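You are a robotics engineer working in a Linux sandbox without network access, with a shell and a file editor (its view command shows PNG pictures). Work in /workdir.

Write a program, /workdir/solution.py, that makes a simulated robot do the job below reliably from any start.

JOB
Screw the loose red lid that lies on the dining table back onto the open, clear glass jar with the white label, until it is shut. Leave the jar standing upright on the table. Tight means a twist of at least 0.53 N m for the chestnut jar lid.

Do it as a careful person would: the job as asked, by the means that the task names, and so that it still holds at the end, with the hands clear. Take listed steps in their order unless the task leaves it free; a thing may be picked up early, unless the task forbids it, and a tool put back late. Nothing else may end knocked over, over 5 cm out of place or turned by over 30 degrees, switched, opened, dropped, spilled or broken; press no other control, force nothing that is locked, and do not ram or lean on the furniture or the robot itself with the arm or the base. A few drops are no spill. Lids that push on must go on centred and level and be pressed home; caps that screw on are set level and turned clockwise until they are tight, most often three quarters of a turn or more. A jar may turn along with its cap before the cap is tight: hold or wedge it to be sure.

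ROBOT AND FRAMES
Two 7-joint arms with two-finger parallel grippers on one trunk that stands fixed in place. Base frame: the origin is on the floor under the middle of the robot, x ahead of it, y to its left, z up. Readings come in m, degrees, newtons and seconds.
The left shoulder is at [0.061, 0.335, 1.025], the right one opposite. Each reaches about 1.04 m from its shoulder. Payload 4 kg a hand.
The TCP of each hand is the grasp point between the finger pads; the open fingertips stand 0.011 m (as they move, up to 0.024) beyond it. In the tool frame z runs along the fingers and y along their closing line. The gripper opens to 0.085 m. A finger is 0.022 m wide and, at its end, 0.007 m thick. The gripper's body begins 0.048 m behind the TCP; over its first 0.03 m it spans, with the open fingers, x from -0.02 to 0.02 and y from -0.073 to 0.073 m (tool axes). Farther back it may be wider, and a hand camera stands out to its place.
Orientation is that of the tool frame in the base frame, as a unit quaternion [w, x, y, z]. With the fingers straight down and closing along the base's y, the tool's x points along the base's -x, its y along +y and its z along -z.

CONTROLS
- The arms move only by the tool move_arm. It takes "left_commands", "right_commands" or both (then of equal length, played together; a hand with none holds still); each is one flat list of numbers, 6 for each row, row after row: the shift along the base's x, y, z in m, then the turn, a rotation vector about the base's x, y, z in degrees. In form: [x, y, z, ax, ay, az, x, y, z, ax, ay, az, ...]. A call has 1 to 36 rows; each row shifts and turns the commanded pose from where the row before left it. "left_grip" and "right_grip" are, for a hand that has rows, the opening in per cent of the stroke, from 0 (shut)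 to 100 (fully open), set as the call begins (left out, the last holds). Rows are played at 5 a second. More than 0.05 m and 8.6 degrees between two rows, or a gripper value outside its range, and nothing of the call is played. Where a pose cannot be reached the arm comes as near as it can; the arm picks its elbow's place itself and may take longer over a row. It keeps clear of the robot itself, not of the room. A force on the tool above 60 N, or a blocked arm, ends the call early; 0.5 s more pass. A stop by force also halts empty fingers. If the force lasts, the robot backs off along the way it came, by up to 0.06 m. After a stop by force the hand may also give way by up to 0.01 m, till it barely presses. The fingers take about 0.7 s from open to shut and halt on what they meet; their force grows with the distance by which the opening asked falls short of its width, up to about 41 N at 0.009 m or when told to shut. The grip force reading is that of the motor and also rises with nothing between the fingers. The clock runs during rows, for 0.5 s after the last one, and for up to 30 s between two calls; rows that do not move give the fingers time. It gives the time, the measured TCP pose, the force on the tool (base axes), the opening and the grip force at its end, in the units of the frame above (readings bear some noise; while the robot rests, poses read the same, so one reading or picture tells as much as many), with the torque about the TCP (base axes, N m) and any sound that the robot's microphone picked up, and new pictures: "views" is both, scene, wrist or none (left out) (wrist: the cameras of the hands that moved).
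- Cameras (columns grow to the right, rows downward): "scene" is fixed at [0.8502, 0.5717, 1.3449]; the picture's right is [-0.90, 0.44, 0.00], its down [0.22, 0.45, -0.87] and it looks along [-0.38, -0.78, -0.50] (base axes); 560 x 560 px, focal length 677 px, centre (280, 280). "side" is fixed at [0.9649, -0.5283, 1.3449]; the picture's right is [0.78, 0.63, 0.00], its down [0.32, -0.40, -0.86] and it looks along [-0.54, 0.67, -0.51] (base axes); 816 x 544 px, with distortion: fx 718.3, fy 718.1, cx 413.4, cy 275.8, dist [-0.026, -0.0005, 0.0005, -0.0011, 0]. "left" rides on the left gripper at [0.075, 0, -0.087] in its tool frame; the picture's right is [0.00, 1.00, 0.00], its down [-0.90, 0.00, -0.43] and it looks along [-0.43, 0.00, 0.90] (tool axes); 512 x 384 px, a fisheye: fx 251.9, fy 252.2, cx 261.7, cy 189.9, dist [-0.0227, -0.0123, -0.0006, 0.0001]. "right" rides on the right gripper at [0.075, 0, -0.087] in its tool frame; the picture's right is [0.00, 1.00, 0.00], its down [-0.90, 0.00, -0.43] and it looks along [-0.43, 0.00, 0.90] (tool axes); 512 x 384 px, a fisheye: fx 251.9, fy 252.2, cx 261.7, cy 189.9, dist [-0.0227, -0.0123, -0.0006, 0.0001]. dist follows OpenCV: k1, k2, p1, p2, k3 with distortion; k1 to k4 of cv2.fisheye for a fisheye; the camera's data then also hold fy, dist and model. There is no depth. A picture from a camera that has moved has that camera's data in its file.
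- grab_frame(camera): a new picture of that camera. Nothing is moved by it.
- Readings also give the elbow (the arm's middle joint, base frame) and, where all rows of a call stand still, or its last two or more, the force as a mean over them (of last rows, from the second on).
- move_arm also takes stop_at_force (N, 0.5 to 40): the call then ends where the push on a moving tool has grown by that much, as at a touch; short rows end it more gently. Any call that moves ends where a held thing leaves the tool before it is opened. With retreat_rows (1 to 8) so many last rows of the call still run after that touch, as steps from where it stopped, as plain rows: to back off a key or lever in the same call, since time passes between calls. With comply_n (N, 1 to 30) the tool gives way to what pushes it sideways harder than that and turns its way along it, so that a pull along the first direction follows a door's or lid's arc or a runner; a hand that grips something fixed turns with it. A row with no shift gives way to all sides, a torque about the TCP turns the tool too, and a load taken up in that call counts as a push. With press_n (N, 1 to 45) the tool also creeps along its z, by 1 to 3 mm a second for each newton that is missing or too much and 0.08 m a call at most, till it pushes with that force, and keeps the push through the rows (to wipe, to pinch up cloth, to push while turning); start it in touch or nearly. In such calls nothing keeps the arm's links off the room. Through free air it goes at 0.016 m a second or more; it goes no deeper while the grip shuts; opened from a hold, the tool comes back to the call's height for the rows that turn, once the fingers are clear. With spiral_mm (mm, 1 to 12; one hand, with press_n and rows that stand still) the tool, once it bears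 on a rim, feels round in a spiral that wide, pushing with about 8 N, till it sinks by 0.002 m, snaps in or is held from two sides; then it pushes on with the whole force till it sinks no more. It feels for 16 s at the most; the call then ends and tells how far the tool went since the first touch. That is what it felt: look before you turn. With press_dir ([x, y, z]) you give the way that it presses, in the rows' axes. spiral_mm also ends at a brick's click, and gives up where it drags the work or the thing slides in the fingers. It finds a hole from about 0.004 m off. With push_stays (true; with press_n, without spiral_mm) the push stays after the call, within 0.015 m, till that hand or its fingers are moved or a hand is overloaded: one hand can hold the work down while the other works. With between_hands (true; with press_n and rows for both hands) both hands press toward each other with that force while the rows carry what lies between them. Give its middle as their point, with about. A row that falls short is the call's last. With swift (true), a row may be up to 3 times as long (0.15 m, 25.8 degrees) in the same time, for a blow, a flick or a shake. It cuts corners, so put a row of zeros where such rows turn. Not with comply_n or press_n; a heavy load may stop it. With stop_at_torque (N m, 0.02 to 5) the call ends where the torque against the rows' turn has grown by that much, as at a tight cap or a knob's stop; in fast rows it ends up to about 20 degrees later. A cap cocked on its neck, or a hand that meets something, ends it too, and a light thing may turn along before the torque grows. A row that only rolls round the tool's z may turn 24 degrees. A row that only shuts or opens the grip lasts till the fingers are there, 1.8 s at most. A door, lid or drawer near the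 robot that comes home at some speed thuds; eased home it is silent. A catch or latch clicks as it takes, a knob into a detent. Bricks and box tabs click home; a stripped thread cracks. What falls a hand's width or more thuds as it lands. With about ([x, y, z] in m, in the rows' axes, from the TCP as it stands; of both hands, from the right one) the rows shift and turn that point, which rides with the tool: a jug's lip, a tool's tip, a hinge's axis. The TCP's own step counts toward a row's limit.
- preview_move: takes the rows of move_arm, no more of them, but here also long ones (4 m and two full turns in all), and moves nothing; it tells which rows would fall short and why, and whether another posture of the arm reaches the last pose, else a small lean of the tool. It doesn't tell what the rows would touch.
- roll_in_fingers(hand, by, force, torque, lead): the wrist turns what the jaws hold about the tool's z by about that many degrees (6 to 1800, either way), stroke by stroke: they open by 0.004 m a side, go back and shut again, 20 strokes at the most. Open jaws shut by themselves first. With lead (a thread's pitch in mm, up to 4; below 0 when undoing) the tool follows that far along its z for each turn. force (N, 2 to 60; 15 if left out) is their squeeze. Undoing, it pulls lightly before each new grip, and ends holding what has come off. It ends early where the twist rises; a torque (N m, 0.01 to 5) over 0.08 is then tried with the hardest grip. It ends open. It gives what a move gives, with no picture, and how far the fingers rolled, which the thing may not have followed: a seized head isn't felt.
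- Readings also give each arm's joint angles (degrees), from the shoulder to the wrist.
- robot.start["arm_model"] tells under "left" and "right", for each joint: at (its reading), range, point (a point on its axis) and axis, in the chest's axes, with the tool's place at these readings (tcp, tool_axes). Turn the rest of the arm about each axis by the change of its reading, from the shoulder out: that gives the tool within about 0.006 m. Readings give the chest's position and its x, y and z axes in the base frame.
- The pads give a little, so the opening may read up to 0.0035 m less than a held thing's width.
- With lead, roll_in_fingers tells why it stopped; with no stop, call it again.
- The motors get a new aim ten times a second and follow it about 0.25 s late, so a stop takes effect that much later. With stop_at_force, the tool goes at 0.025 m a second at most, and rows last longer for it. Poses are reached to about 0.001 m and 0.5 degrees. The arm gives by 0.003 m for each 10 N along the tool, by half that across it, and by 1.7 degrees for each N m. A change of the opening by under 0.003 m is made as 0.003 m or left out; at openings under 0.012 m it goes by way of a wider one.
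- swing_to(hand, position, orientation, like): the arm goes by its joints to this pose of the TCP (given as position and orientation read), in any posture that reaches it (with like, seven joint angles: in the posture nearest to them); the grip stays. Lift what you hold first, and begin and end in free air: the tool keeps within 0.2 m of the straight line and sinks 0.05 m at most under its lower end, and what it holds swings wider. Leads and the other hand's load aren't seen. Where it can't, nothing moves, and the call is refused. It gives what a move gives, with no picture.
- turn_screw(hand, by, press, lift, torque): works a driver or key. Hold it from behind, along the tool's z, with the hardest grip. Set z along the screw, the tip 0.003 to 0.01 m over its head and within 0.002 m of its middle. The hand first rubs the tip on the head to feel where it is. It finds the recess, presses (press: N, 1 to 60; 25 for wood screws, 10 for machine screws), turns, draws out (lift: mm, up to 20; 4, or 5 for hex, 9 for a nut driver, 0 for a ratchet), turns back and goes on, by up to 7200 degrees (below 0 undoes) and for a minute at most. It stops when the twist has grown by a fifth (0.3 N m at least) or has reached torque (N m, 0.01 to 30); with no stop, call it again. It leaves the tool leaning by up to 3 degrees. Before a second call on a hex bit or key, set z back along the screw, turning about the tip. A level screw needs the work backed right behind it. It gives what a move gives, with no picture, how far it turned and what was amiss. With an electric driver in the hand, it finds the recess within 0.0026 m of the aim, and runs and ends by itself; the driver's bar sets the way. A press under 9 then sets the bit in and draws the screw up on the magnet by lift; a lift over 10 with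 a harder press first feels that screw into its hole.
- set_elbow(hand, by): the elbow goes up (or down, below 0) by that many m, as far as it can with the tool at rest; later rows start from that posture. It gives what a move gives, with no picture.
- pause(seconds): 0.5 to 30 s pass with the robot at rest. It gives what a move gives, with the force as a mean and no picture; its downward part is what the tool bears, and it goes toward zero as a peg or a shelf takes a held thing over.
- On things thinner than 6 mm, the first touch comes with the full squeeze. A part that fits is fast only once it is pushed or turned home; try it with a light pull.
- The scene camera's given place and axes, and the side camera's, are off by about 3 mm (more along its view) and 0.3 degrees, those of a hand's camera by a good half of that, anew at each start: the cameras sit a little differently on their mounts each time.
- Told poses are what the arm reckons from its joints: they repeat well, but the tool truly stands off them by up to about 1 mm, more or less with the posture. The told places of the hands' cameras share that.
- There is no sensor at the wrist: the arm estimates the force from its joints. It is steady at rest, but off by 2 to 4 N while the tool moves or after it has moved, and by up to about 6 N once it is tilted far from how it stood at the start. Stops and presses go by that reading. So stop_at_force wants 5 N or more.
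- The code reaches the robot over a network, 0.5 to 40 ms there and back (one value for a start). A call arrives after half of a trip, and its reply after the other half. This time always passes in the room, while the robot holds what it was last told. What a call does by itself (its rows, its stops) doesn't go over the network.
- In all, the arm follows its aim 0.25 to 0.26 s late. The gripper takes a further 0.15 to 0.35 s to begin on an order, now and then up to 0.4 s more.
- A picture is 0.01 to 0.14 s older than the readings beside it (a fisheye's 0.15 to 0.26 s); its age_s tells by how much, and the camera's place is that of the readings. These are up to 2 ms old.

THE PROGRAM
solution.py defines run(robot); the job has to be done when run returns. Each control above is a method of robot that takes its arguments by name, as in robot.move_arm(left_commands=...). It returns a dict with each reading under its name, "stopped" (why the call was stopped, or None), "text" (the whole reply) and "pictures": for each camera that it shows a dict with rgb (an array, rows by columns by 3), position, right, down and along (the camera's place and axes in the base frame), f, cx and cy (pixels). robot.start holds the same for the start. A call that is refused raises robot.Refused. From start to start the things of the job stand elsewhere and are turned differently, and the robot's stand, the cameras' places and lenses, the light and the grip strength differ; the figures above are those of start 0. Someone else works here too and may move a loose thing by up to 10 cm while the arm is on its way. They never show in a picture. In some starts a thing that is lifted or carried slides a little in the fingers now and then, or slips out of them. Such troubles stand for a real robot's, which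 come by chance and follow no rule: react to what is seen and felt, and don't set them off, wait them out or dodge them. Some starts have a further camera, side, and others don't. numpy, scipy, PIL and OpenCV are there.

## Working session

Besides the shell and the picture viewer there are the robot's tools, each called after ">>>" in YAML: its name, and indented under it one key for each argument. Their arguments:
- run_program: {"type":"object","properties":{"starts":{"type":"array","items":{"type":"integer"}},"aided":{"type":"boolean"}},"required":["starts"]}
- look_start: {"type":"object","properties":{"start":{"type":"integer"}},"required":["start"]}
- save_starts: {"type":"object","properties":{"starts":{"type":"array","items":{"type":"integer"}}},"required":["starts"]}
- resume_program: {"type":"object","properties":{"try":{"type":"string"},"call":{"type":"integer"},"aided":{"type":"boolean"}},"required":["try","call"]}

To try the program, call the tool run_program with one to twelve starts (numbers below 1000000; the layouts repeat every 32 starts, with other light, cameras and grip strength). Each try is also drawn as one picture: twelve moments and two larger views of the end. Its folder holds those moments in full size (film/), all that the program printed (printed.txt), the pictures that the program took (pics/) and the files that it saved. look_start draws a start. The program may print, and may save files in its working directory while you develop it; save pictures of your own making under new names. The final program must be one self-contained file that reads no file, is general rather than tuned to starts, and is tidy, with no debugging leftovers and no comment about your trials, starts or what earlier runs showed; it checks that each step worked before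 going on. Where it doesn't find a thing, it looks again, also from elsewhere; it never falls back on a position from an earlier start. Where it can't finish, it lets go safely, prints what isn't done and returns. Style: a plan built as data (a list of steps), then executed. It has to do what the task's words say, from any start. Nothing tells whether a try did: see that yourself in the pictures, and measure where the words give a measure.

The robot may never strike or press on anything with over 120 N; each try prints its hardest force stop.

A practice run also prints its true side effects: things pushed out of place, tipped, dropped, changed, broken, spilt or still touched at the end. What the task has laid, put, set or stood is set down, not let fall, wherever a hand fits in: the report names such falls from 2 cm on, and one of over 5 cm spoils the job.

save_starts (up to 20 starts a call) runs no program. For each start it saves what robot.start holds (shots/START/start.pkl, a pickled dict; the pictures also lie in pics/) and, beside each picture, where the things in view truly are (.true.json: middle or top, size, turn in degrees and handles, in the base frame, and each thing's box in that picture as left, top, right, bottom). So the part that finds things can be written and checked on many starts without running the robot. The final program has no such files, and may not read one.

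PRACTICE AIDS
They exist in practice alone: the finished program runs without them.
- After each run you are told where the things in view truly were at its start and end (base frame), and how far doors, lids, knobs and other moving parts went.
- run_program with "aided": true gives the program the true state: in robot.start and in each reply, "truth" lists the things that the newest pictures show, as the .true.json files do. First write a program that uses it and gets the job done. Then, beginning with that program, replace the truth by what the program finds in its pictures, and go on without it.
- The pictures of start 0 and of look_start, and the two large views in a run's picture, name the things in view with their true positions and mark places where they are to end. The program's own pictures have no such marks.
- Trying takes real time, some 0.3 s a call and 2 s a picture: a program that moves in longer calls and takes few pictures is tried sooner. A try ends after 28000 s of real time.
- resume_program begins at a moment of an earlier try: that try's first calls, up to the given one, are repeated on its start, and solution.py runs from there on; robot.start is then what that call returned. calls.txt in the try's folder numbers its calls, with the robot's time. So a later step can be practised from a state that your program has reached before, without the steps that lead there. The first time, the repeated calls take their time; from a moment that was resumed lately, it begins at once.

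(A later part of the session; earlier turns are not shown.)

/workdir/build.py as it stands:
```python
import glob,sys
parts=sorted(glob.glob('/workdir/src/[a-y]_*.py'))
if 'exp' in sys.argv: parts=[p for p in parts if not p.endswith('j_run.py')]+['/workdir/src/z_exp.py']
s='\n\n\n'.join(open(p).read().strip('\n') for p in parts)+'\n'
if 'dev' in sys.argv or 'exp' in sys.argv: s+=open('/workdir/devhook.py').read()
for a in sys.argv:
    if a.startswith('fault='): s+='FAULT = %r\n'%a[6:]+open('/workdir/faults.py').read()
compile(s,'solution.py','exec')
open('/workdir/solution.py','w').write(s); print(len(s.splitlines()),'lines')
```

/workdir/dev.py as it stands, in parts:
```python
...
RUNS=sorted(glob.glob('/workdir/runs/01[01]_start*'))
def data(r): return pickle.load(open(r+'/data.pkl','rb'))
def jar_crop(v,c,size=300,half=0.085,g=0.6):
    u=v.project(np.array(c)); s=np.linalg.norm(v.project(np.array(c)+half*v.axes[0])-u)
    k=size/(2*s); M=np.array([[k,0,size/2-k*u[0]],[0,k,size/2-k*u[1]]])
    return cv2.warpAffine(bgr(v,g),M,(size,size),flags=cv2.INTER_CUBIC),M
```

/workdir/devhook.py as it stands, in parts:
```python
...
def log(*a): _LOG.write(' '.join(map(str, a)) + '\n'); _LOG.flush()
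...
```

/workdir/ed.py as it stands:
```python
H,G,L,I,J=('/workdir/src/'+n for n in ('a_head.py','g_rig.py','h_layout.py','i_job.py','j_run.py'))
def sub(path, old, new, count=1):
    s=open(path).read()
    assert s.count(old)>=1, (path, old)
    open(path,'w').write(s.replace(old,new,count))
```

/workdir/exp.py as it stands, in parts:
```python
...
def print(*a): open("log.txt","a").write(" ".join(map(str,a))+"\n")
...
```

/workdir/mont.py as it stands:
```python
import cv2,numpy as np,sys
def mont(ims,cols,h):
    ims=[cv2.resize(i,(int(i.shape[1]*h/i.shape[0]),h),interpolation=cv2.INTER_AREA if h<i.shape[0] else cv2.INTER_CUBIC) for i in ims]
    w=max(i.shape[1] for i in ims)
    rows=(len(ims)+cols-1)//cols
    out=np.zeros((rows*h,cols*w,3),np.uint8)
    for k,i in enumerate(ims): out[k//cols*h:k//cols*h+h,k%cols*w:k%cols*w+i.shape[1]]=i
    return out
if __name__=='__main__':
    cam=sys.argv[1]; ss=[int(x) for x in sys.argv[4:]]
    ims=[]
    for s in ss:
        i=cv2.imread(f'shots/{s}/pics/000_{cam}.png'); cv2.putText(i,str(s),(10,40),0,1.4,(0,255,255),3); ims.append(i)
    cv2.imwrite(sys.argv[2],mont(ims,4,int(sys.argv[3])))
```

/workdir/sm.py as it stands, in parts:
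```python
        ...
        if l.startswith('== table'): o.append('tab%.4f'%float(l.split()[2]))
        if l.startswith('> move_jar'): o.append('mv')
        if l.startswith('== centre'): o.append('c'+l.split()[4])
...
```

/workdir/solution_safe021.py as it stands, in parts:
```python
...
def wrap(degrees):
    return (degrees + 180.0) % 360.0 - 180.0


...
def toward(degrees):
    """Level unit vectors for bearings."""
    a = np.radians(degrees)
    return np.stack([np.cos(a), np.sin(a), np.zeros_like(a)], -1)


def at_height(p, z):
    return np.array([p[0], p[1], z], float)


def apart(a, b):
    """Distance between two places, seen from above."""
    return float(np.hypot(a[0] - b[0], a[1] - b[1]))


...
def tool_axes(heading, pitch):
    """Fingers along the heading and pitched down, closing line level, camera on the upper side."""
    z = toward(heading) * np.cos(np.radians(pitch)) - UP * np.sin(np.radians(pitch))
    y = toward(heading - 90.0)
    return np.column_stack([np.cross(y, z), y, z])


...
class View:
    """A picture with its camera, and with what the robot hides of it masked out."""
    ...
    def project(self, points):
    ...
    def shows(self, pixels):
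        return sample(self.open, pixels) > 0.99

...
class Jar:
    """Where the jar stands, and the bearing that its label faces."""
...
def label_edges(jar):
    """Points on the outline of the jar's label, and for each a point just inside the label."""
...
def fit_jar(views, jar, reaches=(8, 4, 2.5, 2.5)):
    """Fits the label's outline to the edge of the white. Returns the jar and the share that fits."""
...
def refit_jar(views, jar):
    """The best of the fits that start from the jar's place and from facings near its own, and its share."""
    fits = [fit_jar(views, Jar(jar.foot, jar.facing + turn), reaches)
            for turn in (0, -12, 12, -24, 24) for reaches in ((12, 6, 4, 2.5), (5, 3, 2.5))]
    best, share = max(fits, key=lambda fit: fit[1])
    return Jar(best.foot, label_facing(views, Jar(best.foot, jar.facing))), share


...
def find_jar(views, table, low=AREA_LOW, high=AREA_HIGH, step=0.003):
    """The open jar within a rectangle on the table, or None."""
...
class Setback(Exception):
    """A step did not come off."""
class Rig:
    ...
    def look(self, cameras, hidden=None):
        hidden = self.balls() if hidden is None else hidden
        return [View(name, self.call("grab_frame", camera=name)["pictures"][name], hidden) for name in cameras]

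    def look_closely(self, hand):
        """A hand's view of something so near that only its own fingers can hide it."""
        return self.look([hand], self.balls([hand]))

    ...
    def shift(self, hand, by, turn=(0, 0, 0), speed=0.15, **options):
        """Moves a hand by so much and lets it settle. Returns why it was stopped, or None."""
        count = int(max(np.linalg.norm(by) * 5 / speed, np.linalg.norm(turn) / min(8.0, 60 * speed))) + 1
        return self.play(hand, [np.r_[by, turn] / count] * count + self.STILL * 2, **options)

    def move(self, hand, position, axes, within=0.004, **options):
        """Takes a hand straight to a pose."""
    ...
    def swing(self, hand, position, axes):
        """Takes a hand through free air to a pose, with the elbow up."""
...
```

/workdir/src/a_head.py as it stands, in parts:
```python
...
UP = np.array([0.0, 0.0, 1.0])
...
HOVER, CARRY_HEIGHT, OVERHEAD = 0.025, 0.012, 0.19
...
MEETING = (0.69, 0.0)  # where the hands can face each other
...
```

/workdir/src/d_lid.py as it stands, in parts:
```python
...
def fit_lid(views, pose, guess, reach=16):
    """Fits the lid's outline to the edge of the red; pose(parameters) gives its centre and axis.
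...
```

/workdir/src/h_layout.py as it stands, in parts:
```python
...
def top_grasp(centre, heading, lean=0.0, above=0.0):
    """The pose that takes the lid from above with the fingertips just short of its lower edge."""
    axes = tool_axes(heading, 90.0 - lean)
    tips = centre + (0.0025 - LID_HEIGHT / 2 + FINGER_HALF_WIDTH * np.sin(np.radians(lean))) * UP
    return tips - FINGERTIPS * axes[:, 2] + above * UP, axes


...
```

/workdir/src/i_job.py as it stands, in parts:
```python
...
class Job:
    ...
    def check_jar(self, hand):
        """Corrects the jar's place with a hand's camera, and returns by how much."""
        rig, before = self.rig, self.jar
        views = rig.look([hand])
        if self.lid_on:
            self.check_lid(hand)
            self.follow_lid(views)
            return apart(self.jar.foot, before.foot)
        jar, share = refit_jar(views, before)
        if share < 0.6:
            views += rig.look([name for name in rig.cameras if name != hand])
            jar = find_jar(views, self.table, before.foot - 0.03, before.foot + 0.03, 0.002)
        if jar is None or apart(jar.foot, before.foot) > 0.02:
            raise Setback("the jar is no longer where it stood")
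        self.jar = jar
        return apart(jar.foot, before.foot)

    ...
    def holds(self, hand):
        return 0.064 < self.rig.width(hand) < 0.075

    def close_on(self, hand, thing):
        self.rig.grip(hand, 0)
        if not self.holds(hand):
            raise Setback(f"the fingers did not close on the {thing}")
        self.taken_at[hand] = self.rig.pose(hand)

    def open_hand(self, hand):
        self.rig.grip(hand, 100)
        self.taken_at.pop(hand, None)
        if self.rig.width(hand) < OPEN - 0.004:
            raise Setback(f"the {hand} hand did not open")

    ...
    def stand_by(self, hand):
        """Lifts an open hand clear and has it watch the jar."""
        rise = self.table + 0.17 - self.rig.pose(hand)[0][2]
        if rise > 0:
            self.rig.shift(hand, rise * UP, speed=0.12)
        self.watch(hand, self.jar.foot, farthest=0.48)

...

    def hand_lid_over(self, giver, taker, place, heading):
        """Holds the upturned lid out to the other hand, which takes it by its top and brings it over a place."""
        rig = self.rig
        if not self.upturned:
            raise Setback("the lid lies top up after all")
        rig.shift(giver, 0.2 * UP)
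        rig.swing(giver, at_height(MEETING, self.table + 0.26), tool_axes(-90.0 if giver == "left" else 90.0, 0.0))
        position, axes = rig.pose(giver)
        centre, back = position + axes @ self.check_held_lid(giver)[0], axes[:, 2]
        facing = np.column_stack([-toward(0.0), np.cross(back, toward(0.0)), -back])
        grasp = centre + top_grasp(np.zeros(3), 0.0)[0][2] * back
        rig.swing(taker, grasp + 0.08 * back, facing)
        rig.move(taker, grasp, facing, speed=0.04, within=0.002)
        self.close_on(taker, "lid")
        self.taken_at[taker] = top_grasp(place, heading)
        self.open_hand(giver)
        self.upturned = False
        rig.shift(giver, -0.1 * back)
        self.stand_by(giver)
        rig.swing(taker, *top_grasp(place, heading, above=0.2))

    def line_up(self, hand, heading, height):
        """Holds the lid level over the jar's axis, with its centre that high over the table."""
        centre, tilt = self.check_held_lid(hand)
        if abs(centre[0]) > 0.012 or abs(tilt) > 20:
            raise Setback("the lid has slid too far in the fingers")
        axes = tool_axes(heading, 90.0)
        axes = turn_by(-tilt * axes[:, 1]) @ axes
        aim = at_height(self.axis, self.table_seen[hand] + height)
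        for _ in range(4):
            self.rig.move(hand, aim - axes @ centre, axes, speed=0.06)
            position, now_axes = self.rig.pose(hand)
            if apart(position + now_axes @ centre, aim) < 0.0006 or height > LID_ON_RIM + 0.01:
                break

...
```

```bash
cd /workdir; python3 - <<'E'
from ed import *
s=open(I).read()
a=s.index('    def hand_lid_over'); b=s.index('    def line_up')
s=s[:a]+'''    def hand_lid_over(self, giver, taker, place, heading):
        """Holds the upturned lid out to the other hand, which takes it by its top and brings it over a place."""
        rig = self.rig
        if not self.upturned:
            raise Setback("the lid lies top up after all")
        giving = tool_axes(-90.0 if giver == "left" else 90.0, 0.0)
        onward, meeting = giving[:, 2], at_height(MEETING, self.table + 0.26)
        taking = np.column_stack([-toward(0.0), np.cross(onward, toward(0.0)), -onward])
        rig.shift(giver, 0.2 * UP)
        rig.move(giver, meeting - 0.1 * onward, giving)
        rig.swing(taker, meeting + 0.08 * onward, taking)
        rig.move(giver, meeting, giving)
        views = rig.look_closely(giver) + rig.look_closely(taker)
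        centre, _, share = fit_lid(views, lambda p: (p, onward), meeting + 0.012 * onward, 24)
        if share < 0.55 or not self.holds(giver):
            raise Setback("the lid is not in the fingers as it should be")
        rig.move(taker, centre + 0.008 * onward, taking, speed=0.04, within=0.002)
        self.close_on(taker, "lid")
        self.taken_at[taker], self.upturned = top_grasp(place, heading), False
        self.open_hand(giver)
        rig.shift(giver, -0.1 * onward)
        self.stand_by(giver)
        rig.move(taker, at_height(place, self.table + OVERHEAD), tool_axes(heading, 90.0), within=0.01)

'''+s[b:]
open(I,'w').write(s)
E
f=runs/024_start2/log.txt; n=$(grep -n "!! check_jar" $f | tail -1 | cut -d: -f1); sed -n "$((n-14)),$((n))p" $f | cut -c1-230; grep -c "!! check_jar" runs/019_start2/log.txt runs/023_start2/log.txt; f=runs/022_start26/log.txt;  n=$(grep -n "!! check_jar" $f | tail -1 | cut -d: -f1); sed -n "$((n-12)),$((n))p" $f | cut -c1-230
```

```text
  #363 t506.4 grab_ {'camera': 'left'}    jar [0.599, 0.108, 0.8] y162 t0 | jar lid [0.716, 0.099, 0.757] y-129 t0
= check_lid 0.0007663425405137483 jar [0.5977 0.1095 0.7491] -20 lid [0.7145 0.0994 0.7532] axis 
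> stand_by left
  #364 t508.2 move_   d[ 0.   0.  90.5  0.   0.   0. ] n6 l p[0.7145 0.0994 0.9192] hd-29.0 pt90.1 rl-0.3 F[ 0.   1.9 -0.1] T[-0.2   0.07 -0.13] w0.0853   jar [0.599, 0.108, 0.8] y162 t0 | jar lid [0.716, 0.099, 0.757] y-129 t0
  #365 t513.8 swing   l p[0.445 0.173 1.009] hd-22.7 pt50.6 rl0.1 F[1.1 1.3 1.4] T[-0.04 -0.02 -0.25] w0.0853 q[ 18.  -3.  -3. 132.  -6.  12.   6.]   jar [0.599, 0.108, 0.8] y162 t0 | jar lid [0.716, 0.099, 0.757] y-129 t0
  #366 t514.9 move_   d[ 0.2  0.1  0.1 -0.  -0.3  0. ] n3 l p[0.4451 0.1731 1.0092] hd-22.6 pt50.0 rl0.1 F[-0.4  2.6  1.2] T[-0.24 -0.13 -0.36] w0.0853   jar [0.599, 0.108, 0.8] y162 t0 | jar lid [0.716, 0.099, 0.757] y-129 t0
> take_jar right 69.55886367975211
> approach_jar right 69.55886367975211
  #367 t519.8 move_   d[145.9  74.9 -70.3  10.5  -8.1  34.5] n8 r p[ 0.5496 -0.019   0.9388] hd69.9 pt34.8 rl0.1 F[ 0.2 -2.5  1.7] T[ 0.17 -0.06  0.15] w0.0853   jar [0.599, 0.108, 0.8] y162 t0 | jar lid [0.716, 0.099, 0.757] y-12
  #368 t521.7 move_   d[  -0.    -0.7 -118.4   23.3   -8.5   -0.3] n7 r p[ 0.5496 -0.0196  0.8199] hd69.4 pt9.9 rl-0.2 F[ 3.2 -3.  -0.8] T[ 0.36 -0.12  0.57] w0.0853   jar [0.599, 0.108, 0.8] y162 t0 | jar lid [0.716, 0.099, 0.757
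  #369 t521.7 grab_ {'camera': 'right'}    jar [0.599, 0.108, 0.8] y162 t0 | jar lid [0.716, 0.099, 0.757] y-129 t0
  #370 t521.7 grab_ {'camera': 'scene'}    jar [0.599, 0.108, 0.8] y162 t0 | jar lid [0.716, 0.099, 0.757] y-129 t0
  #371 t521.7 grab_ {'camera': 'left'}    jar [0.599, 0.108, 0.8] y162 t0 | jar lid [0.716, 0.099, 0.757] y-129 t0
  #372 t521.7 grab_ {'camera': 'side'}    jar [0.599, 0.108, 0.8] y162 t0 | jar lid [0.716, 0.099, 0.757] y-129 t0
!! check_jar the jar is no longer where it stood
runs/019_start2/log.txt:1
runs/023_start2/log.txt:0
> stand_by left
  #91 t143.1 move_   d[ 0.   0.  89.4  0.   0.   0. ] n6 l p[0.6998 0.1145 0.9197] hd39.2 pt89.8 rl0.3 F[ 0.8  1.7 -0.3] T[-0.41  0.22 -0.18] w0.0852   jar [0.615, 0.046, 0.8] y66 t0 | jar lid [0.699, 0.114, 0.757] y-47 t0
  #92 t148.2 swing   l p[0.4296 0.135  1.0097] hd-28.4 pt49.3 rl0.2 F[0.7 1.8 0.5] T[-0.09  0.2  -0.18] w0.0852 q[ 21.  -3.  -6. 133. -10.  10.  10.]   jar [0.615, 0.046, 0.8] y66 t0 | jar lid [0.699, 0.114, 0.757] y-47 t0
  #93 t149.3 move_   d[-0.1 -0.2  0.   0.2 -0.1 -0.2] n3 l p[0.4294 0.1351 1.0096] hd-28.8 pt49.2 rl-0.2 F[0.5 1.6 0.9] T[-0.05  0.22 -0.08] w0.0852   jar [0.615, 0.046, 0.8] y66 t0 | jar lid [0.699, 0.114, 0.757] y-47 t0
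> take_jar right 29.96914657090897
> approach_jar right 29.96914657090897
  #94 t151.2 move_   d[ 96.2  30.3 -70.5   3.8  -5.8  -2.7] n7 r p[ 0.5374 -0.0572  0.9398] hd29.9 pt34.9 rl0.0 F[-0.3 -1.6 -2.6] T[ 0.41 -0.13  0.18] w0.0852   jar [0.615, 0.046, 0.8] y66 t0 | jar lid [0.699, 0.114, 0.757] y-47 t
  #95 t153.5 move_   d[  -0.1   -0.4 -118.8   12.5  -21.6    0.1] n7 r p[ 0.5371 -0.0578  0.8206] hd30.1 pt10.1 rl0.1 F[ 0.3 -2.6 -2.1] T[ 0.23 -0.15  0.47] w0.0852   jar [0.615, 0.046, 0.8] y66 t0 | jar lid [0.699, 0.114, 0.757] 
  #96 t153.5 grab_ {'camera': 'right'}    jar [0.615, 0.046, 0.8] y66 t0 | jar lid [0.699, 0.114, 0.757] y-47 t0
  #97 t153.5 grab_ {'camera': 'scene'}    jar [0.615, 0.046, 0.8] y66 t0 | jar lid [0.699, 0.114, 0.757] y-47 t0
  #98 t153.5 grab_ {'camera': 'left'}    jar [0.615, 0.046, 0.8] y66 t0 | jar lid [0.699, 0.114, 0.757] y-47 t0
  #99 t153.5 grab_ {'camera': 'side'}    jar [0.615, 0.046, 0.8] y66 t0 | jar lid [0.699, 0.114, 0.757] y-47 t0
!! check_jar the jar is no longer where it stood
```

```bash
cd /workdir; cat > t23.py <<'E'
exec(open('dev.py').read())
rows=[]
for r,n in (('024_start2',369),('022_start26',96)):
    D=[d for d in data('runs/'+r) if n<=d['n']<n+4]
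    V=[View(d['cam'],d['pic'],d['balls']) for d in D]
    t=D[0]['truth']['chestnut jar']; c=np.array(t['centre']); jar=Jar(at_height(c,.75),t['yaw']+180)
    row=[]
    for v in V:
        im,M=jar_crop(v,c,300,0.09)
        px=v.project(label_edges(jar)[0])[::2]
        for u,s in zip(px,v.shows(px)): cv2.circle(im,tuple(np.round(M@[*u,1]).astype(int).tolist()),1,(0,255,0) if s else (255,0,255),-1)
        row.append(im); print(r,v.name,fit_jar([v],jar))
    print('refit',refit_jar(V[:1],jar)); print('find',find_jar(V,.75,jar.foot-0.03,jar.foot+0.03,0.002))
    rows.append(np.hstack(row))
cv2.imwrite('view/a.png',np.vstack(rows))
E
python3 t23.py; grep "^= recognise" runs/022_start26/log.txt | cut -c1-120;  grep "^= recognise" runs/024_start2/log.txt | tail -2 | cut -c1-120
```

```text
024_start2 right (Jar(foot=array([0.6016, 0.1147, 0.75  ]), facing=np.float64(11.747754985193069)), np.float64(0.4406779661016949))
024_start2 scene (Jar(foot=array([0.5927, 0.1015, 0.75  ]), facing=np.float64(-17.522825918585568)), np.float64(0.9534883720930233))
024_start2 left (Jar(foot=array([0.5979, 0.1094, 0.75  ]), facing=np.float64(-15.66713061534665)), np.float64(1.0))
024_start2 side (Jar(foot=array([0.5956, 0.107 , 0.75  ]), facing=np.float64(-16.750878036822996)), np.float64(1.0))
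refit (Jar(foot=array([0.6017, 0.1131, 0.75  ]), facing=np.float64(-7.0)), np.float64(0.4915254237288136))
find None
022_start26 right (Jar(foot=array([0.6188, 0.0479, 0.75  ]), facing=np.float64(-133.27852942604488)), np.float64(0.65625))
022_start26 scene (Jar(foot=array([0.6228, 0.0447, 0.75  ]), facing=np.float64(-112.19569736473159)), np.float64(0.9230769230769231))
022_start26 left (Jar(foot=array([0.617 , 0.0493, 0.75  ]), facing=np.float64(-114.62134718777583)), np.float64(0.9444444444444444))
022_start26 side (Jar(foot=array([0.6121, 0.0498, 0.75  ]), facing=np.float64(-114.46305891881036)), np.float64(1.0))
refit (Jar(foot=array([0.6193, 0.0476, 0.75  ]), facing=np.float64(-121.0)), np.float64(0.8301886792452831))
find Jar(foot=array([0.6139, 0.0495, 0.75  ]), facing=np.float64(-117.3478461517355))
= recognise True jar [ 0.8506 -0.192   0.7519] -131 lid [0.6691 0.0365 0.7591] axis 
= recognise True jar [ 0.8525 -0.1918  0.7509] -133 lid [0.6707 0.0372 0.7581] axis 
= recognise True jar [0.6567 0.0113 0.7497] -113 lid [0.6876 0.0915 0.7587] axis 
= recognise True jar [0.6169 0.0489 0.7497] -114 lid [0.6989 0.1166 0.7585] axis 
= recognise True jar [0.5983 0.1099 0.7491] -21 lid [ 0.6603 -0.0346  0.7603] axis 
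= recognise True jar [0.5977 0.1095 0.7491] -20 lid [0.6523 0.0112 0.7662] axis 
```

View /workdir/view/a.png

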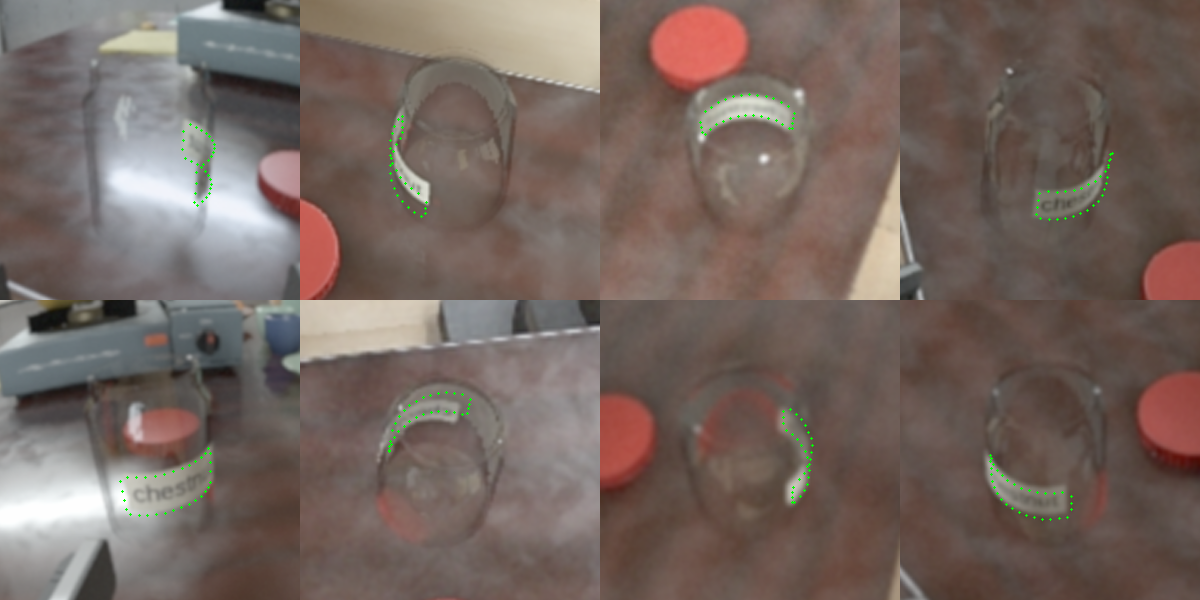

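```bash
cd /workdir; ls runs/022_start26; cat runs/022_start26/printed.txt; f=runs/022_start26/log.txt; n=$(grep -n "jar \[0.615, 0.046" $f | head -1 | cut -d: -f1); sed -n "$((n-5)),$((n+1))p" $f | cut -c1-250; tail -3 $f | cut -c1-250; for r in runs/01[89]_* runs/020_*; do python3 - $r <<'E'
import sys,re
prev=None;step=''
for l in open(sys.argv[1]+'/log.txt'):
    if l.startswith('> '): step=l.split()[1]
    m=re.search(r' jar \[(.*?)\] y',l)
    if m and l.startswith('  #'):
        p=eval(m.group(1))
        if prev and step not in('carry','move_jar') and ((p[0]-prev[0])**2+(p[1]-prev[1])**2)**.5>0.015: print(sys.argv[1][5:],step,l.split()[0],prev[:2],p[:2])
        prev=p
E
done
```

```text
calls.txt
data.pkl
film
film.png
log.txt
pics
printed.txt
solution.py
Setback - set the lid on the jar: the lid is not in the fingers as it should be
Setback - hold the jar: the jar is no longer where it stood
Done: the lid is tight and the jar stands in its place.
= recognise True jar [0.6567 0.0113 0.7497] -113 lid [0.6876 0.0915 0.7587] axis 
> put_lid_aside left [0.7    0.115  0.7569]
> take_lid left (0.0, 10.0, 20.0, 30.0, 40.0)
> approach_lid left (0.0, 10.0, 20.0, 30.0, 40.0)
  #78 t128.0 move_   d[242.9 -74.5 -69.5  -5.4  41.4  59.4] n12 l p[0.6883 0.091  0.9399] hd38.5 pt89.7 rl0.2 F[ 0.6  1.1 -0.1] T[-0.3   0.33  0.  ] w0.0848   jar [0.654, 0.009, 0.8] y66 t0 | jar lid [0.688, 0.089, 0.757] y-48 t0
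  #79 t129.3 move_   d[ -0.7   0.5 -49.2  -0.    0.4   0.2] n4 l p[0.6872 0.0914 0.891 ] hd38.5 pt90.1 rl-0.3 F[-0.6  1.2  1.8] T[-0.26  0.01 -0.08] w0.0848   jar [0.615, 0.046, 0.8] y66 t0 | jar lid [0.688, 0.089, 0.757] y-48 t0
  #80 t129.3 grab_ {'camera': 'left'}    jar [0.615, 0.046, 0.8] y66 t0 | jar lid [0.688, 0.089, 0.757] y-48 t0
  #236 t354.8 move_   d[  0.   0. 110.   0.   0.   0.] n7 r p[ 0.783  -0.2068  0.9196] hd10.3 pt10.0 rl-0.1 F[ 0.8 -1.6 -1.4] T[ 0.21 -0.1   0.21] w0.0852   jar [0.855, -0.195, 0.8] y48 t0 | jar lid [0.855, -0.195, 0.846] y55 t0
  #237 t358.5 swing   r p[ 0.5301 -0.252   1.0096] hd9.7 pt42.3 rl0.0 F[ 1.1 -1.6 -1.7] T[0.35 0.14 0.19] w0.0852 q[ 10.   4.   1. 132.  12.  -4. -12.]   jar [0.855, -0.195, 0.8] y48 t0 | jar lid [0.855, -0.195, 0.846] y55 t0
  #238 t359.6 move_   d[ 0.   0.1  0.1  0.  -0.   0.2] n3 r p[ 0.5303 -0.2518  1.0096] hd10.2 pt42.3 rl0.1 F[ 0.4 -1.5 -2.1] T[0.31 0.03 0.14] w0.0852   jar [0.855, -0.195, 0.8] y48 t0 | jar lid [0.855, -0.195, 0.846] y55 t0
018_start12 take_jar #28 (0.917, -0.13) (0.973, -0.144)
018_start5 take_jar #34 (0.849, -0.191) (0.904, -0.209)
018_start8 take_jar #28 (0.899, -0.135) (0.959, -0.185)
018_start9 take_jar #28 (0.962, -0.25) (1.011, -0.298)
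019_start18 approach_jar #32 (0.784, -0.151) (0.833, -0.194)
019_start2 approach_jar #34 (0.761, -0.086) (0.833, -0.141)
019_start20 approach_jar #24 (0.897, -0.07) (0.879, -0.02)
019_start23 approach_jar #34 (0.885, -0.174) (0.969, -0.214)
```

```bash
cd /workdir; cat > t24.py <<'E'
exec(open('dev.py').read())
for r in sorted(glob.glob('runs/01[5-9]_*')+glob.glob('runs/02*')):
    if not os.path.exists(r+'/data.pkl'): continue
    D=data(r); L=open(r+'/log.txt').read().split('\n')
    for i,d in enumerate(D):
        if d['tag']=='check_jar' and d['cam']=='scene' and d['truth'].get('chestnut jar'):
            G=[e for e in D[i-1:i+3] if e['tag']=='check_jar' and d['n']-1<=e['n']<=d['n']+2 and np.allclose(e['poses']['left'][0],d['poses']['left'][0]) and np.allclose(e['poses']['right'][0],d['poses']['right'][0])]
            V=[View(e['cam'],e['pic'],e['balls']) for e in G]
            k=[j for j,l in enumerate(L) if l.startswith('  #%d '%d['n'])][0]
            import re
            b=[l for l in L[:k] if l.startswith('= ') and 'jar [' in l]
            if not b: continue
            m=re.search(r'jar \[(.*?)\] (-?\d+)',b[-1]); before=Jar(np.array([float(x) for x in m.group(1).split()]),float(m.group(2)))
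            if any(l.startswith('> move_jar') for l in L[L.index(b[-1]):k]): 
                t=d['truth']['chestnut jar']; before=Jar(at_height(np.array(t['centre'])+[0.003,0.002,0],.75),t['yaw']+185)
            t=G[-1]['truth']['chestnut jar']; c=np.array(t['centre'])
            e=lambda j: None if j is None else (np.round((j.foot-c)[:2]*1e3).astype(int).tolist(),round(wrap(j.facing-t['yaw']-180)))
            old=find_jar(V,.75,before.foot-0.03,before.foot+0.03,0.002); new,s=refit_jar(V[1:],before); al,s2=refit_jar(V,before)
            print(r[5:],d['n'],[v.name[:2] for v in V],'moved %.0f'%(1e3*apart(before.foot,c)),'old',e(old),'others',e(new),'%.2f'%s,'all',e(al),'%.2f'%s2)
E
python3 t24.py
```

```text
016_start0 30 ['ri', 'sc', 'le', 'si'] moved 94 old None others ([-48, 81], -30) 0.00 all ([-50, 80], -31) 0.07
016_start0 62 ['ri', 'sc', 'le', 'si'] moved 4 old ([2, 2], -2) others ([3, 2], 3) 0.80 all ([2, 2], 0) 0.66
016_start0 67 ['ri', 'sc', 'le', 'si'] moved 3 old ([2, 2], -1) others ([2, 0], -1) 0.68 all ([3, -1], 2) 0.49
016_start0 151 ['sc', 'ri', 'le'] moved 2 old None others ([4, 3], -20) 0.53 all ([4, -2], -5) 0.59
016_start11 111 ['sc', 'ri', 'le'] moved 1 old ([-1, 0], 2) others ([0, 0], 1) 0.60 all ([0, 0], 0) 0.49
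016_start24 40 ['ri', 'sc', 'le', 'si'] moved 4 old ([-1, 0], -1) others ([-1, 0], -1) 0.84 all ([-1, 0], 0) 0.67
016_start24 79 ['ri', 'sc', 'le', 'si'] moved 3 old ([-1, 0], -1) others ([0, 0], 0) 0.89 all ([-3, 1], -6) 0.73
016_start24 158 ['sc', 'ri', 'le'] moved 2 old None others ([-3, 3], 0) 0.88 all ([-3, 3], -1) 0.70
016_start36 42 ['ri', 'sc', 'le', 'si'] moved 2 old None others ([0, -1], 1) 0.59 all ([0, -1], 2) 0.63
016_start36 65 ['ri', 'sc', 'le', 'si'] moved 2 old None others ([-1, -1], 1) 0.56 all ([0, -1], 2) 0.57
016_start36 88 ['ri', 'sc', 'le', 'si'] moved 2 old None others ([-1, -2], 1) 0.55 all ([0, -1], 2) 0.57
016_start36 111 ['ri', 'sc', 'le', 'si'] moved 2 old None others ([-1, -1], 2) 0.55 all ([0, -1], 2) 0.58
016_start36 134 ['ri', 'sc', 'le', 'si'] moved 2 old None others ([-1, -1], 2) 0.56 all ([1, -2], 1) 0.61
016_start36 157 ['ri', 'sc', 'le', 'si'] moved 2 old None others ([-1, -1], 2) 0.55 all ([0, -1], 2) 0.57
016_start36 180 ['ri', 'sc', 'le', 'si'] moved 1 old None others ([0, -1], 2) 0.55 all ([0, -1], 2) 0.58
016_start41 30 ['ri', 'sc', 'le', 'si'] moved 89 old None others ([-12, -41], -44) 0.30 all ([-12, -41], -44) 0.20
016_start41 150 ['sc', 'ri', 'le'] moved 3 old None others ([-1, 2], -1) 0.87 all ([0, 2], -1) 0.54
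016_start7 144 ['sc', 'ri', 'le'] moved 3 old None others ([-2, 1], 1) 0.54 all ([-3, 1], 1) 0.46
018_start10 141 ['sc', 'ri', 'le'] moved 10 old ([1, 2], 5) others ([-7, 0], 0) 0.83 all ([-7, 0], 3) 0.70
018_start12 30 ['ri', 'sc', 'le', 'si'] moved 54 old None others ([-34, 24], 44) 0.27 all ([-51, 19], -34) 0.25
018_start12 147 ['sc', 'ri', 'le'] moved 8 old None others ([3, 0], -6) 0.73 all ([2, -2], 9) 0.50
018_start13 125 ['sc', 'ri', 'le'] moved 1 old None others ([-1, 1], 0) 0.82 all ([0, 0], -2) 0.67
018_start14 117 ['sc', 'ri', 'le'] moved 2 old None others ([-1, 2], 2) 0.57 all ([-2, 1], 27) 0.49
018_start16 140 ['sc', 'ri', 'le'] moved 2 old None others ([-2, 0], 1) 0.74 all ([-2, 0], 0) 0.64
018_start36 115 ['sc', 'ri', 'le'] moved 0 old None others ([1, -2], 0) 0.71 all ([0, -2], 0) 0.46
018_start4 123 ['sc', 'ri', 'le'] moved 1 old None others ([-1, 0], 2) 0.92 all ([-1, 0], 3) 0.78
018_start5 36 ['ri', 'sc', 'le', 'si'] moved 58 old None others ([-69, 35], 43) 0.31 all ([-59, 27], 43) 0.19
018_start5 152 ['sc', 'ri', 'le'] moved 5 old ([-2, 1], -2) others ([-1, 1], 1) 0.84 all ([-1, 1], 1) 0.53
018_start6 126 ['sc', 'ri', 'le'] moved 1 old ([0, 0], 2) others ([-1, 0], 2) 0.91 all ([-1, 0], 1) 0.73
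018_start8 30 ['ri', 'sc', 'le', 'si'] moved 84 old None others ([-65, 26], 4) 0.26 all ([-78, 43], 15) 0.19
018_start8 152 ['sc', 'ri', 'le'] moved 9 old None others ([-7, -2], -1) 0.64 all ([-6, 2], -7) 0.61
018_start9 30 ['ri', 'sc', 'le', 'si'] moved 71 old None others ([-55, 17], 18) 0.34 all ([-32, 26], -19) 0.30
018_start9 152 ['sc', 'ri', 'le'] moved 2 old None others ([-1, 2], -1) 0.89 all ([-1, 2], 0) 0.57
019_start10 138 ['sc', 'ri', 'le'] moved 3 old ([-5, -1], 16) others ([-5, -1], 2) 0.60 all ([-4, -1], 10) 0.57
019_start10 144 ['sc', 'ri', 'le'] moved 1 old None others ([-5, -1], -1) 0.57 all ([-4, -1], 0) 0.53
019_start10 156 ['sc', 'ri', 'le'] moved 0 old ([-3, 0], 12) others ([-4, -1], 1) 0.86 all ([-3, 0], 13) 0.82
019_start17 154 ['sc', 'ri', 'le'] moved 1 old ([1, 3], 1) others ([1, 4], 0) 0.59 all ([3, 2], -3) 0.51
019_start17 160 ['sc', 'ri', 'le'] moved 7 old None others ([1, 4], 0) 0.64 all ([1, 4], -1) 0.53
019_start17 166 ['sc', 'ri', 'le'] moved 7 old None others ([1, 4], 0) 0.63 all ([1, 4], 0) 0.51
019_start17 179 ['sc', 'ri', 'le'] moved 3 old ([1, 2], 1) others ([1, 3], 1) 0.87 all ([5, 0], -4) 0.71
019_start17 185 ['sc', 'ri', 'le'] moved 7 old None others ([1, 3], 1) 0.85 all ([1, 2], 0) 0.67
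019_start18 34 ['ri', 'sc', 'le', 'si'] moved 65 old None others ([-41, 35], -13) 0.29 all ([-36, 43], 9) 0.21
019_start18 139 ['sc', 'ri', 'le'] moved 3 old None others ([2, 0], 0) 0.60 all ([2, 0], 0) 0.55
019_start18 145 ['sc', 'ri', 'le'] moved 2 old None others ([2, 0], 0) 0.60 all ([2, 0], 0) 0.54
019_start18 157 ['sc', 'ri', 'le'] moved 2 old ([2, -1], 1) others ([1, -1], 1) 0.87 all ([2, -1], 1) 0.65
019_start19 123 ['sc', 'ri', 'le'] moved 4 old ([-9, 12], 8) others ([2, 1], -2) 0.59 all ([2, 1], -2) 0.58
019_start19 129 ['sc', 'ri', 'le'] moved 2 old None others ([3, 1], -1) 0.50 all ([3, 1], -1) 0.57
019_start19 141 ['sc', 'ri', 'le'] moved 1 old ([2, 0], 0) others ([2, 0], 31) 0.90 all ([2, 0], -1) 0.53
019_start2 36 ['ri', 'sc', 'le', 'si'] moved 89 old None others ([-62, 35], 35) 0.24 all ([-46, 67], 29) 0.16
019_start2 146 ['sc', 'ri', 'le'] moved 3 old None others ([2, 1], 12) 0.45 all ([3, 2], 1) 0.44
019_start2 152 ['sc', 'ri', 'le'] moved 2 old None others ([2, 3], 13) 0.52 all ([2, 3], 1) 0.50
019_start2 165 ['sc', 'ri', 'le'] moved 4 old ([3, 2], 0) others ([4, 2], 2) 0.62 all ([4, 2], 1) 0.46
019_start20 26 ['ri', 'sc', 'le', 'si'] moved 54 old None others ([-2, -16], 40) 0.49 all ([6, -28], 40) 0.27
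019_start20 172 ['sc', 'ri', 'le'] moved 5 old None others ([4, 2], 1) 0.48 all ([3, 1], 13) 0.43
019_start20 178 ['sc', 'ri', 'le'] moved 5 old None others ([4, 1], 1) 0.45 all ([2, -1], 14) 0.42
019_start20 190 ['sc', 'ri', 'le'] moved 5 old None others ([5, 0], 1) 0.80 all ([5, 0], 14) 0.65
019_start22 34 ['ri', 'sc', 'le', 'si'] moved 2 old ([2, 0], -3) others ([2, -1], -1) 0.76 all ([2, 0], -1) 0.71
019_start22 129 ['sc', 'ri', 'le'] moved 1 old None others ([1, 3], 0) 0.74 all ([1, 3], 0) 0.56
019_start22 135 ['sc', 'ri', 'le'] moved 2 old ([1, 3], 1) others ([1, 3], 0) 0.74 all ([1, 3], 0) 0.58
019_start22 147 ['sc', 'ri', 'le'] moved 1 old ([2, 3], 1) others ([3, 3], 0) 0.78 all ([3, 3], 0) 0.65
019_start23 36 ['ri', 'sc', 'le', 'si'] moved 93 old None others ([-73, 36], -5) 0.12 all ([-77, 36], -29) 0.09
019_start23 144 ['sc', 'ri', 'le'] moved 0 old None others ([-1, 5], -1) 0.87 all ([-1, 5], -1) 0.64
019_start23 150 ['sc', 'ri', 'le'] moved 5 old None others ([-1, 5], -1) 0.84 all ([-1, 5], -1) 0.62
019_start23 156 ['sc', 'ri', 'le'] moved 5 old None others ([-2, 4], 1) 0.72 all ([-2, 4], -1) 0.55
019_start23 168 ['sc', 'ri', 'le'] moved 0 old None others ([1, 4], -2) 1.00 all ([1, 4], -2) 0.70
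019_start23 174 ['sc', 'ri', 'le'] moved 5 old None others ([1, 4], -1) 1.00 all ([1, 4], -2) 0.68
020_start28 46 ['ri', 'sc', 'le', 'si'] moved 4 old ([-2, -3], -1) others ([-2, -3], -3) 0.59 all ([-2, -3], -3) 0.47
022_start26 97 ['ri', 'sc', 'le', 'si'] moved 54 old None others ([51, -22], -21) 0.27 all ([49, -22], -25) 0.23
022_start30 36 ['le', 'sc', 'ri', 'si'] moved 95 old None others ([84, 44], -17) 0.00 all ([84, 44], -38) 0.00
024_start2 107 ['ri', 'sc', 'le', 'si'] moved 101 old None others ([85, -54], 36) 0.09 all ([81, -54], -39) 0.10
024_start2 370 ['ri', 'sc', 'le', 'si'] moved 2 old None others ([-2, 2], -2) 0.75 all ([-1, 2], -4) 0.58
```

```bash
cd /workdir; python3 - <<'E'
from ed import *
sub(I,'''            views += rig.look([name for name in rig.cameras if name != hand])
            jar = find_jar(views, self.table, before.foot - 0.03, before.foot + 0.03, 0.002)
''','''            others = rig.look([name for name in rig.cameras if name != hand])
            jar, share = refit_jar(others, before)
            if share < 0.52:
                jar = find_jar(views + others, self.table, before.foot - 0.03, before.foot + 0.03, 0.002)
''')
E
python3 build.py dev fault=drop_at15
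```

```text
1411 lines
```

>>> run_program:
  starts: [2,7]
  aided: true

```text
start 2: the program ran to its end; ended at 464 s after 319 calls; force stops 0; side effects: none; picture: runs/025_start2/film.png
truly, at the start (base frame, m): chestnut jar middle [0.761, -0.086, 0.8], turned 151.0 degrees; chestnut jar lid middle [0.742, 0.036, 0.757], turned -45.0 degrees
truly, at the end (base frame, m): chestnut jar middle [0.761, -0.085, 0.8], turned 129.0 degrees; chestnut jar lid middle [0.761, -0.085, 0.846], turned -176.0 degrees; cartridge lock lever middle [0.887, 0.218, 0.808], slid to 0.0 (shut 0.0, open 0.024)
truly, parts that move: cartridge lock lever slides from 0 (shut) to 24 (open) mm: 0 at the start, 0 to 0 on the way, 0 at the end; table stove knob turns from 0 (shut) to 140 (open) degrees: 0 at the start, 0 to 0 on the way, 0 at the end; cartridge cover turns from 0 (shut) to 110 (open) degrees: -0 at the start, -0 to -0 on the way, -0 at the end
Setback - set the lid on the jar: the lid is not in the fingers as it should be
Setback - set the lid on the jar: the lid lies top down
Setback - lay the lid down: the right hand was stopped: stopped in row 4 (right hand): the held thing left the tool; the commanded pose is now the measured one
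Setback - put the jar back: the jar does not stand as it first did
Done: the lid is tight and the jar stands in its place.

start 7: the program ran to its end; ended at 470 s after 303 calls; force stops 0; side effects: none; picture: runs/025_start7/film.png
truly, at the start (base frame, m): chestnut jar middle [0.684, -0.053, 0.8], turned 157.0 degrees
truly, at the end (base frame, m): chestnut jar middle [0.687, -0.047, 0.8], turned 161.0 degrees; chestnut jar lid middle [0.687, -0.047, 0.846], turned 151.0 degrees
truly, parts that move: cartridge lock lever slides from 0 (shut) to 24 (open) mm: 0 at the start, 0 to 0 on the way, 0 at the end; table stove knob turns from 0 (shut) to 140 (open) degrees: 0 at the start, 0 to 0 on the way, 0 at the end; cartridge cover turns from 0 (shut) to 110 (open) degrees: -0 at the start, -0 to -0 on the way, -0 at the end
Setback - set the lid on the jar: the lid is not in the fingers as it should be
Setback - set the lid on the jar: the lid lies top down
Done: the lid is tight and the jar stands in its place.
```

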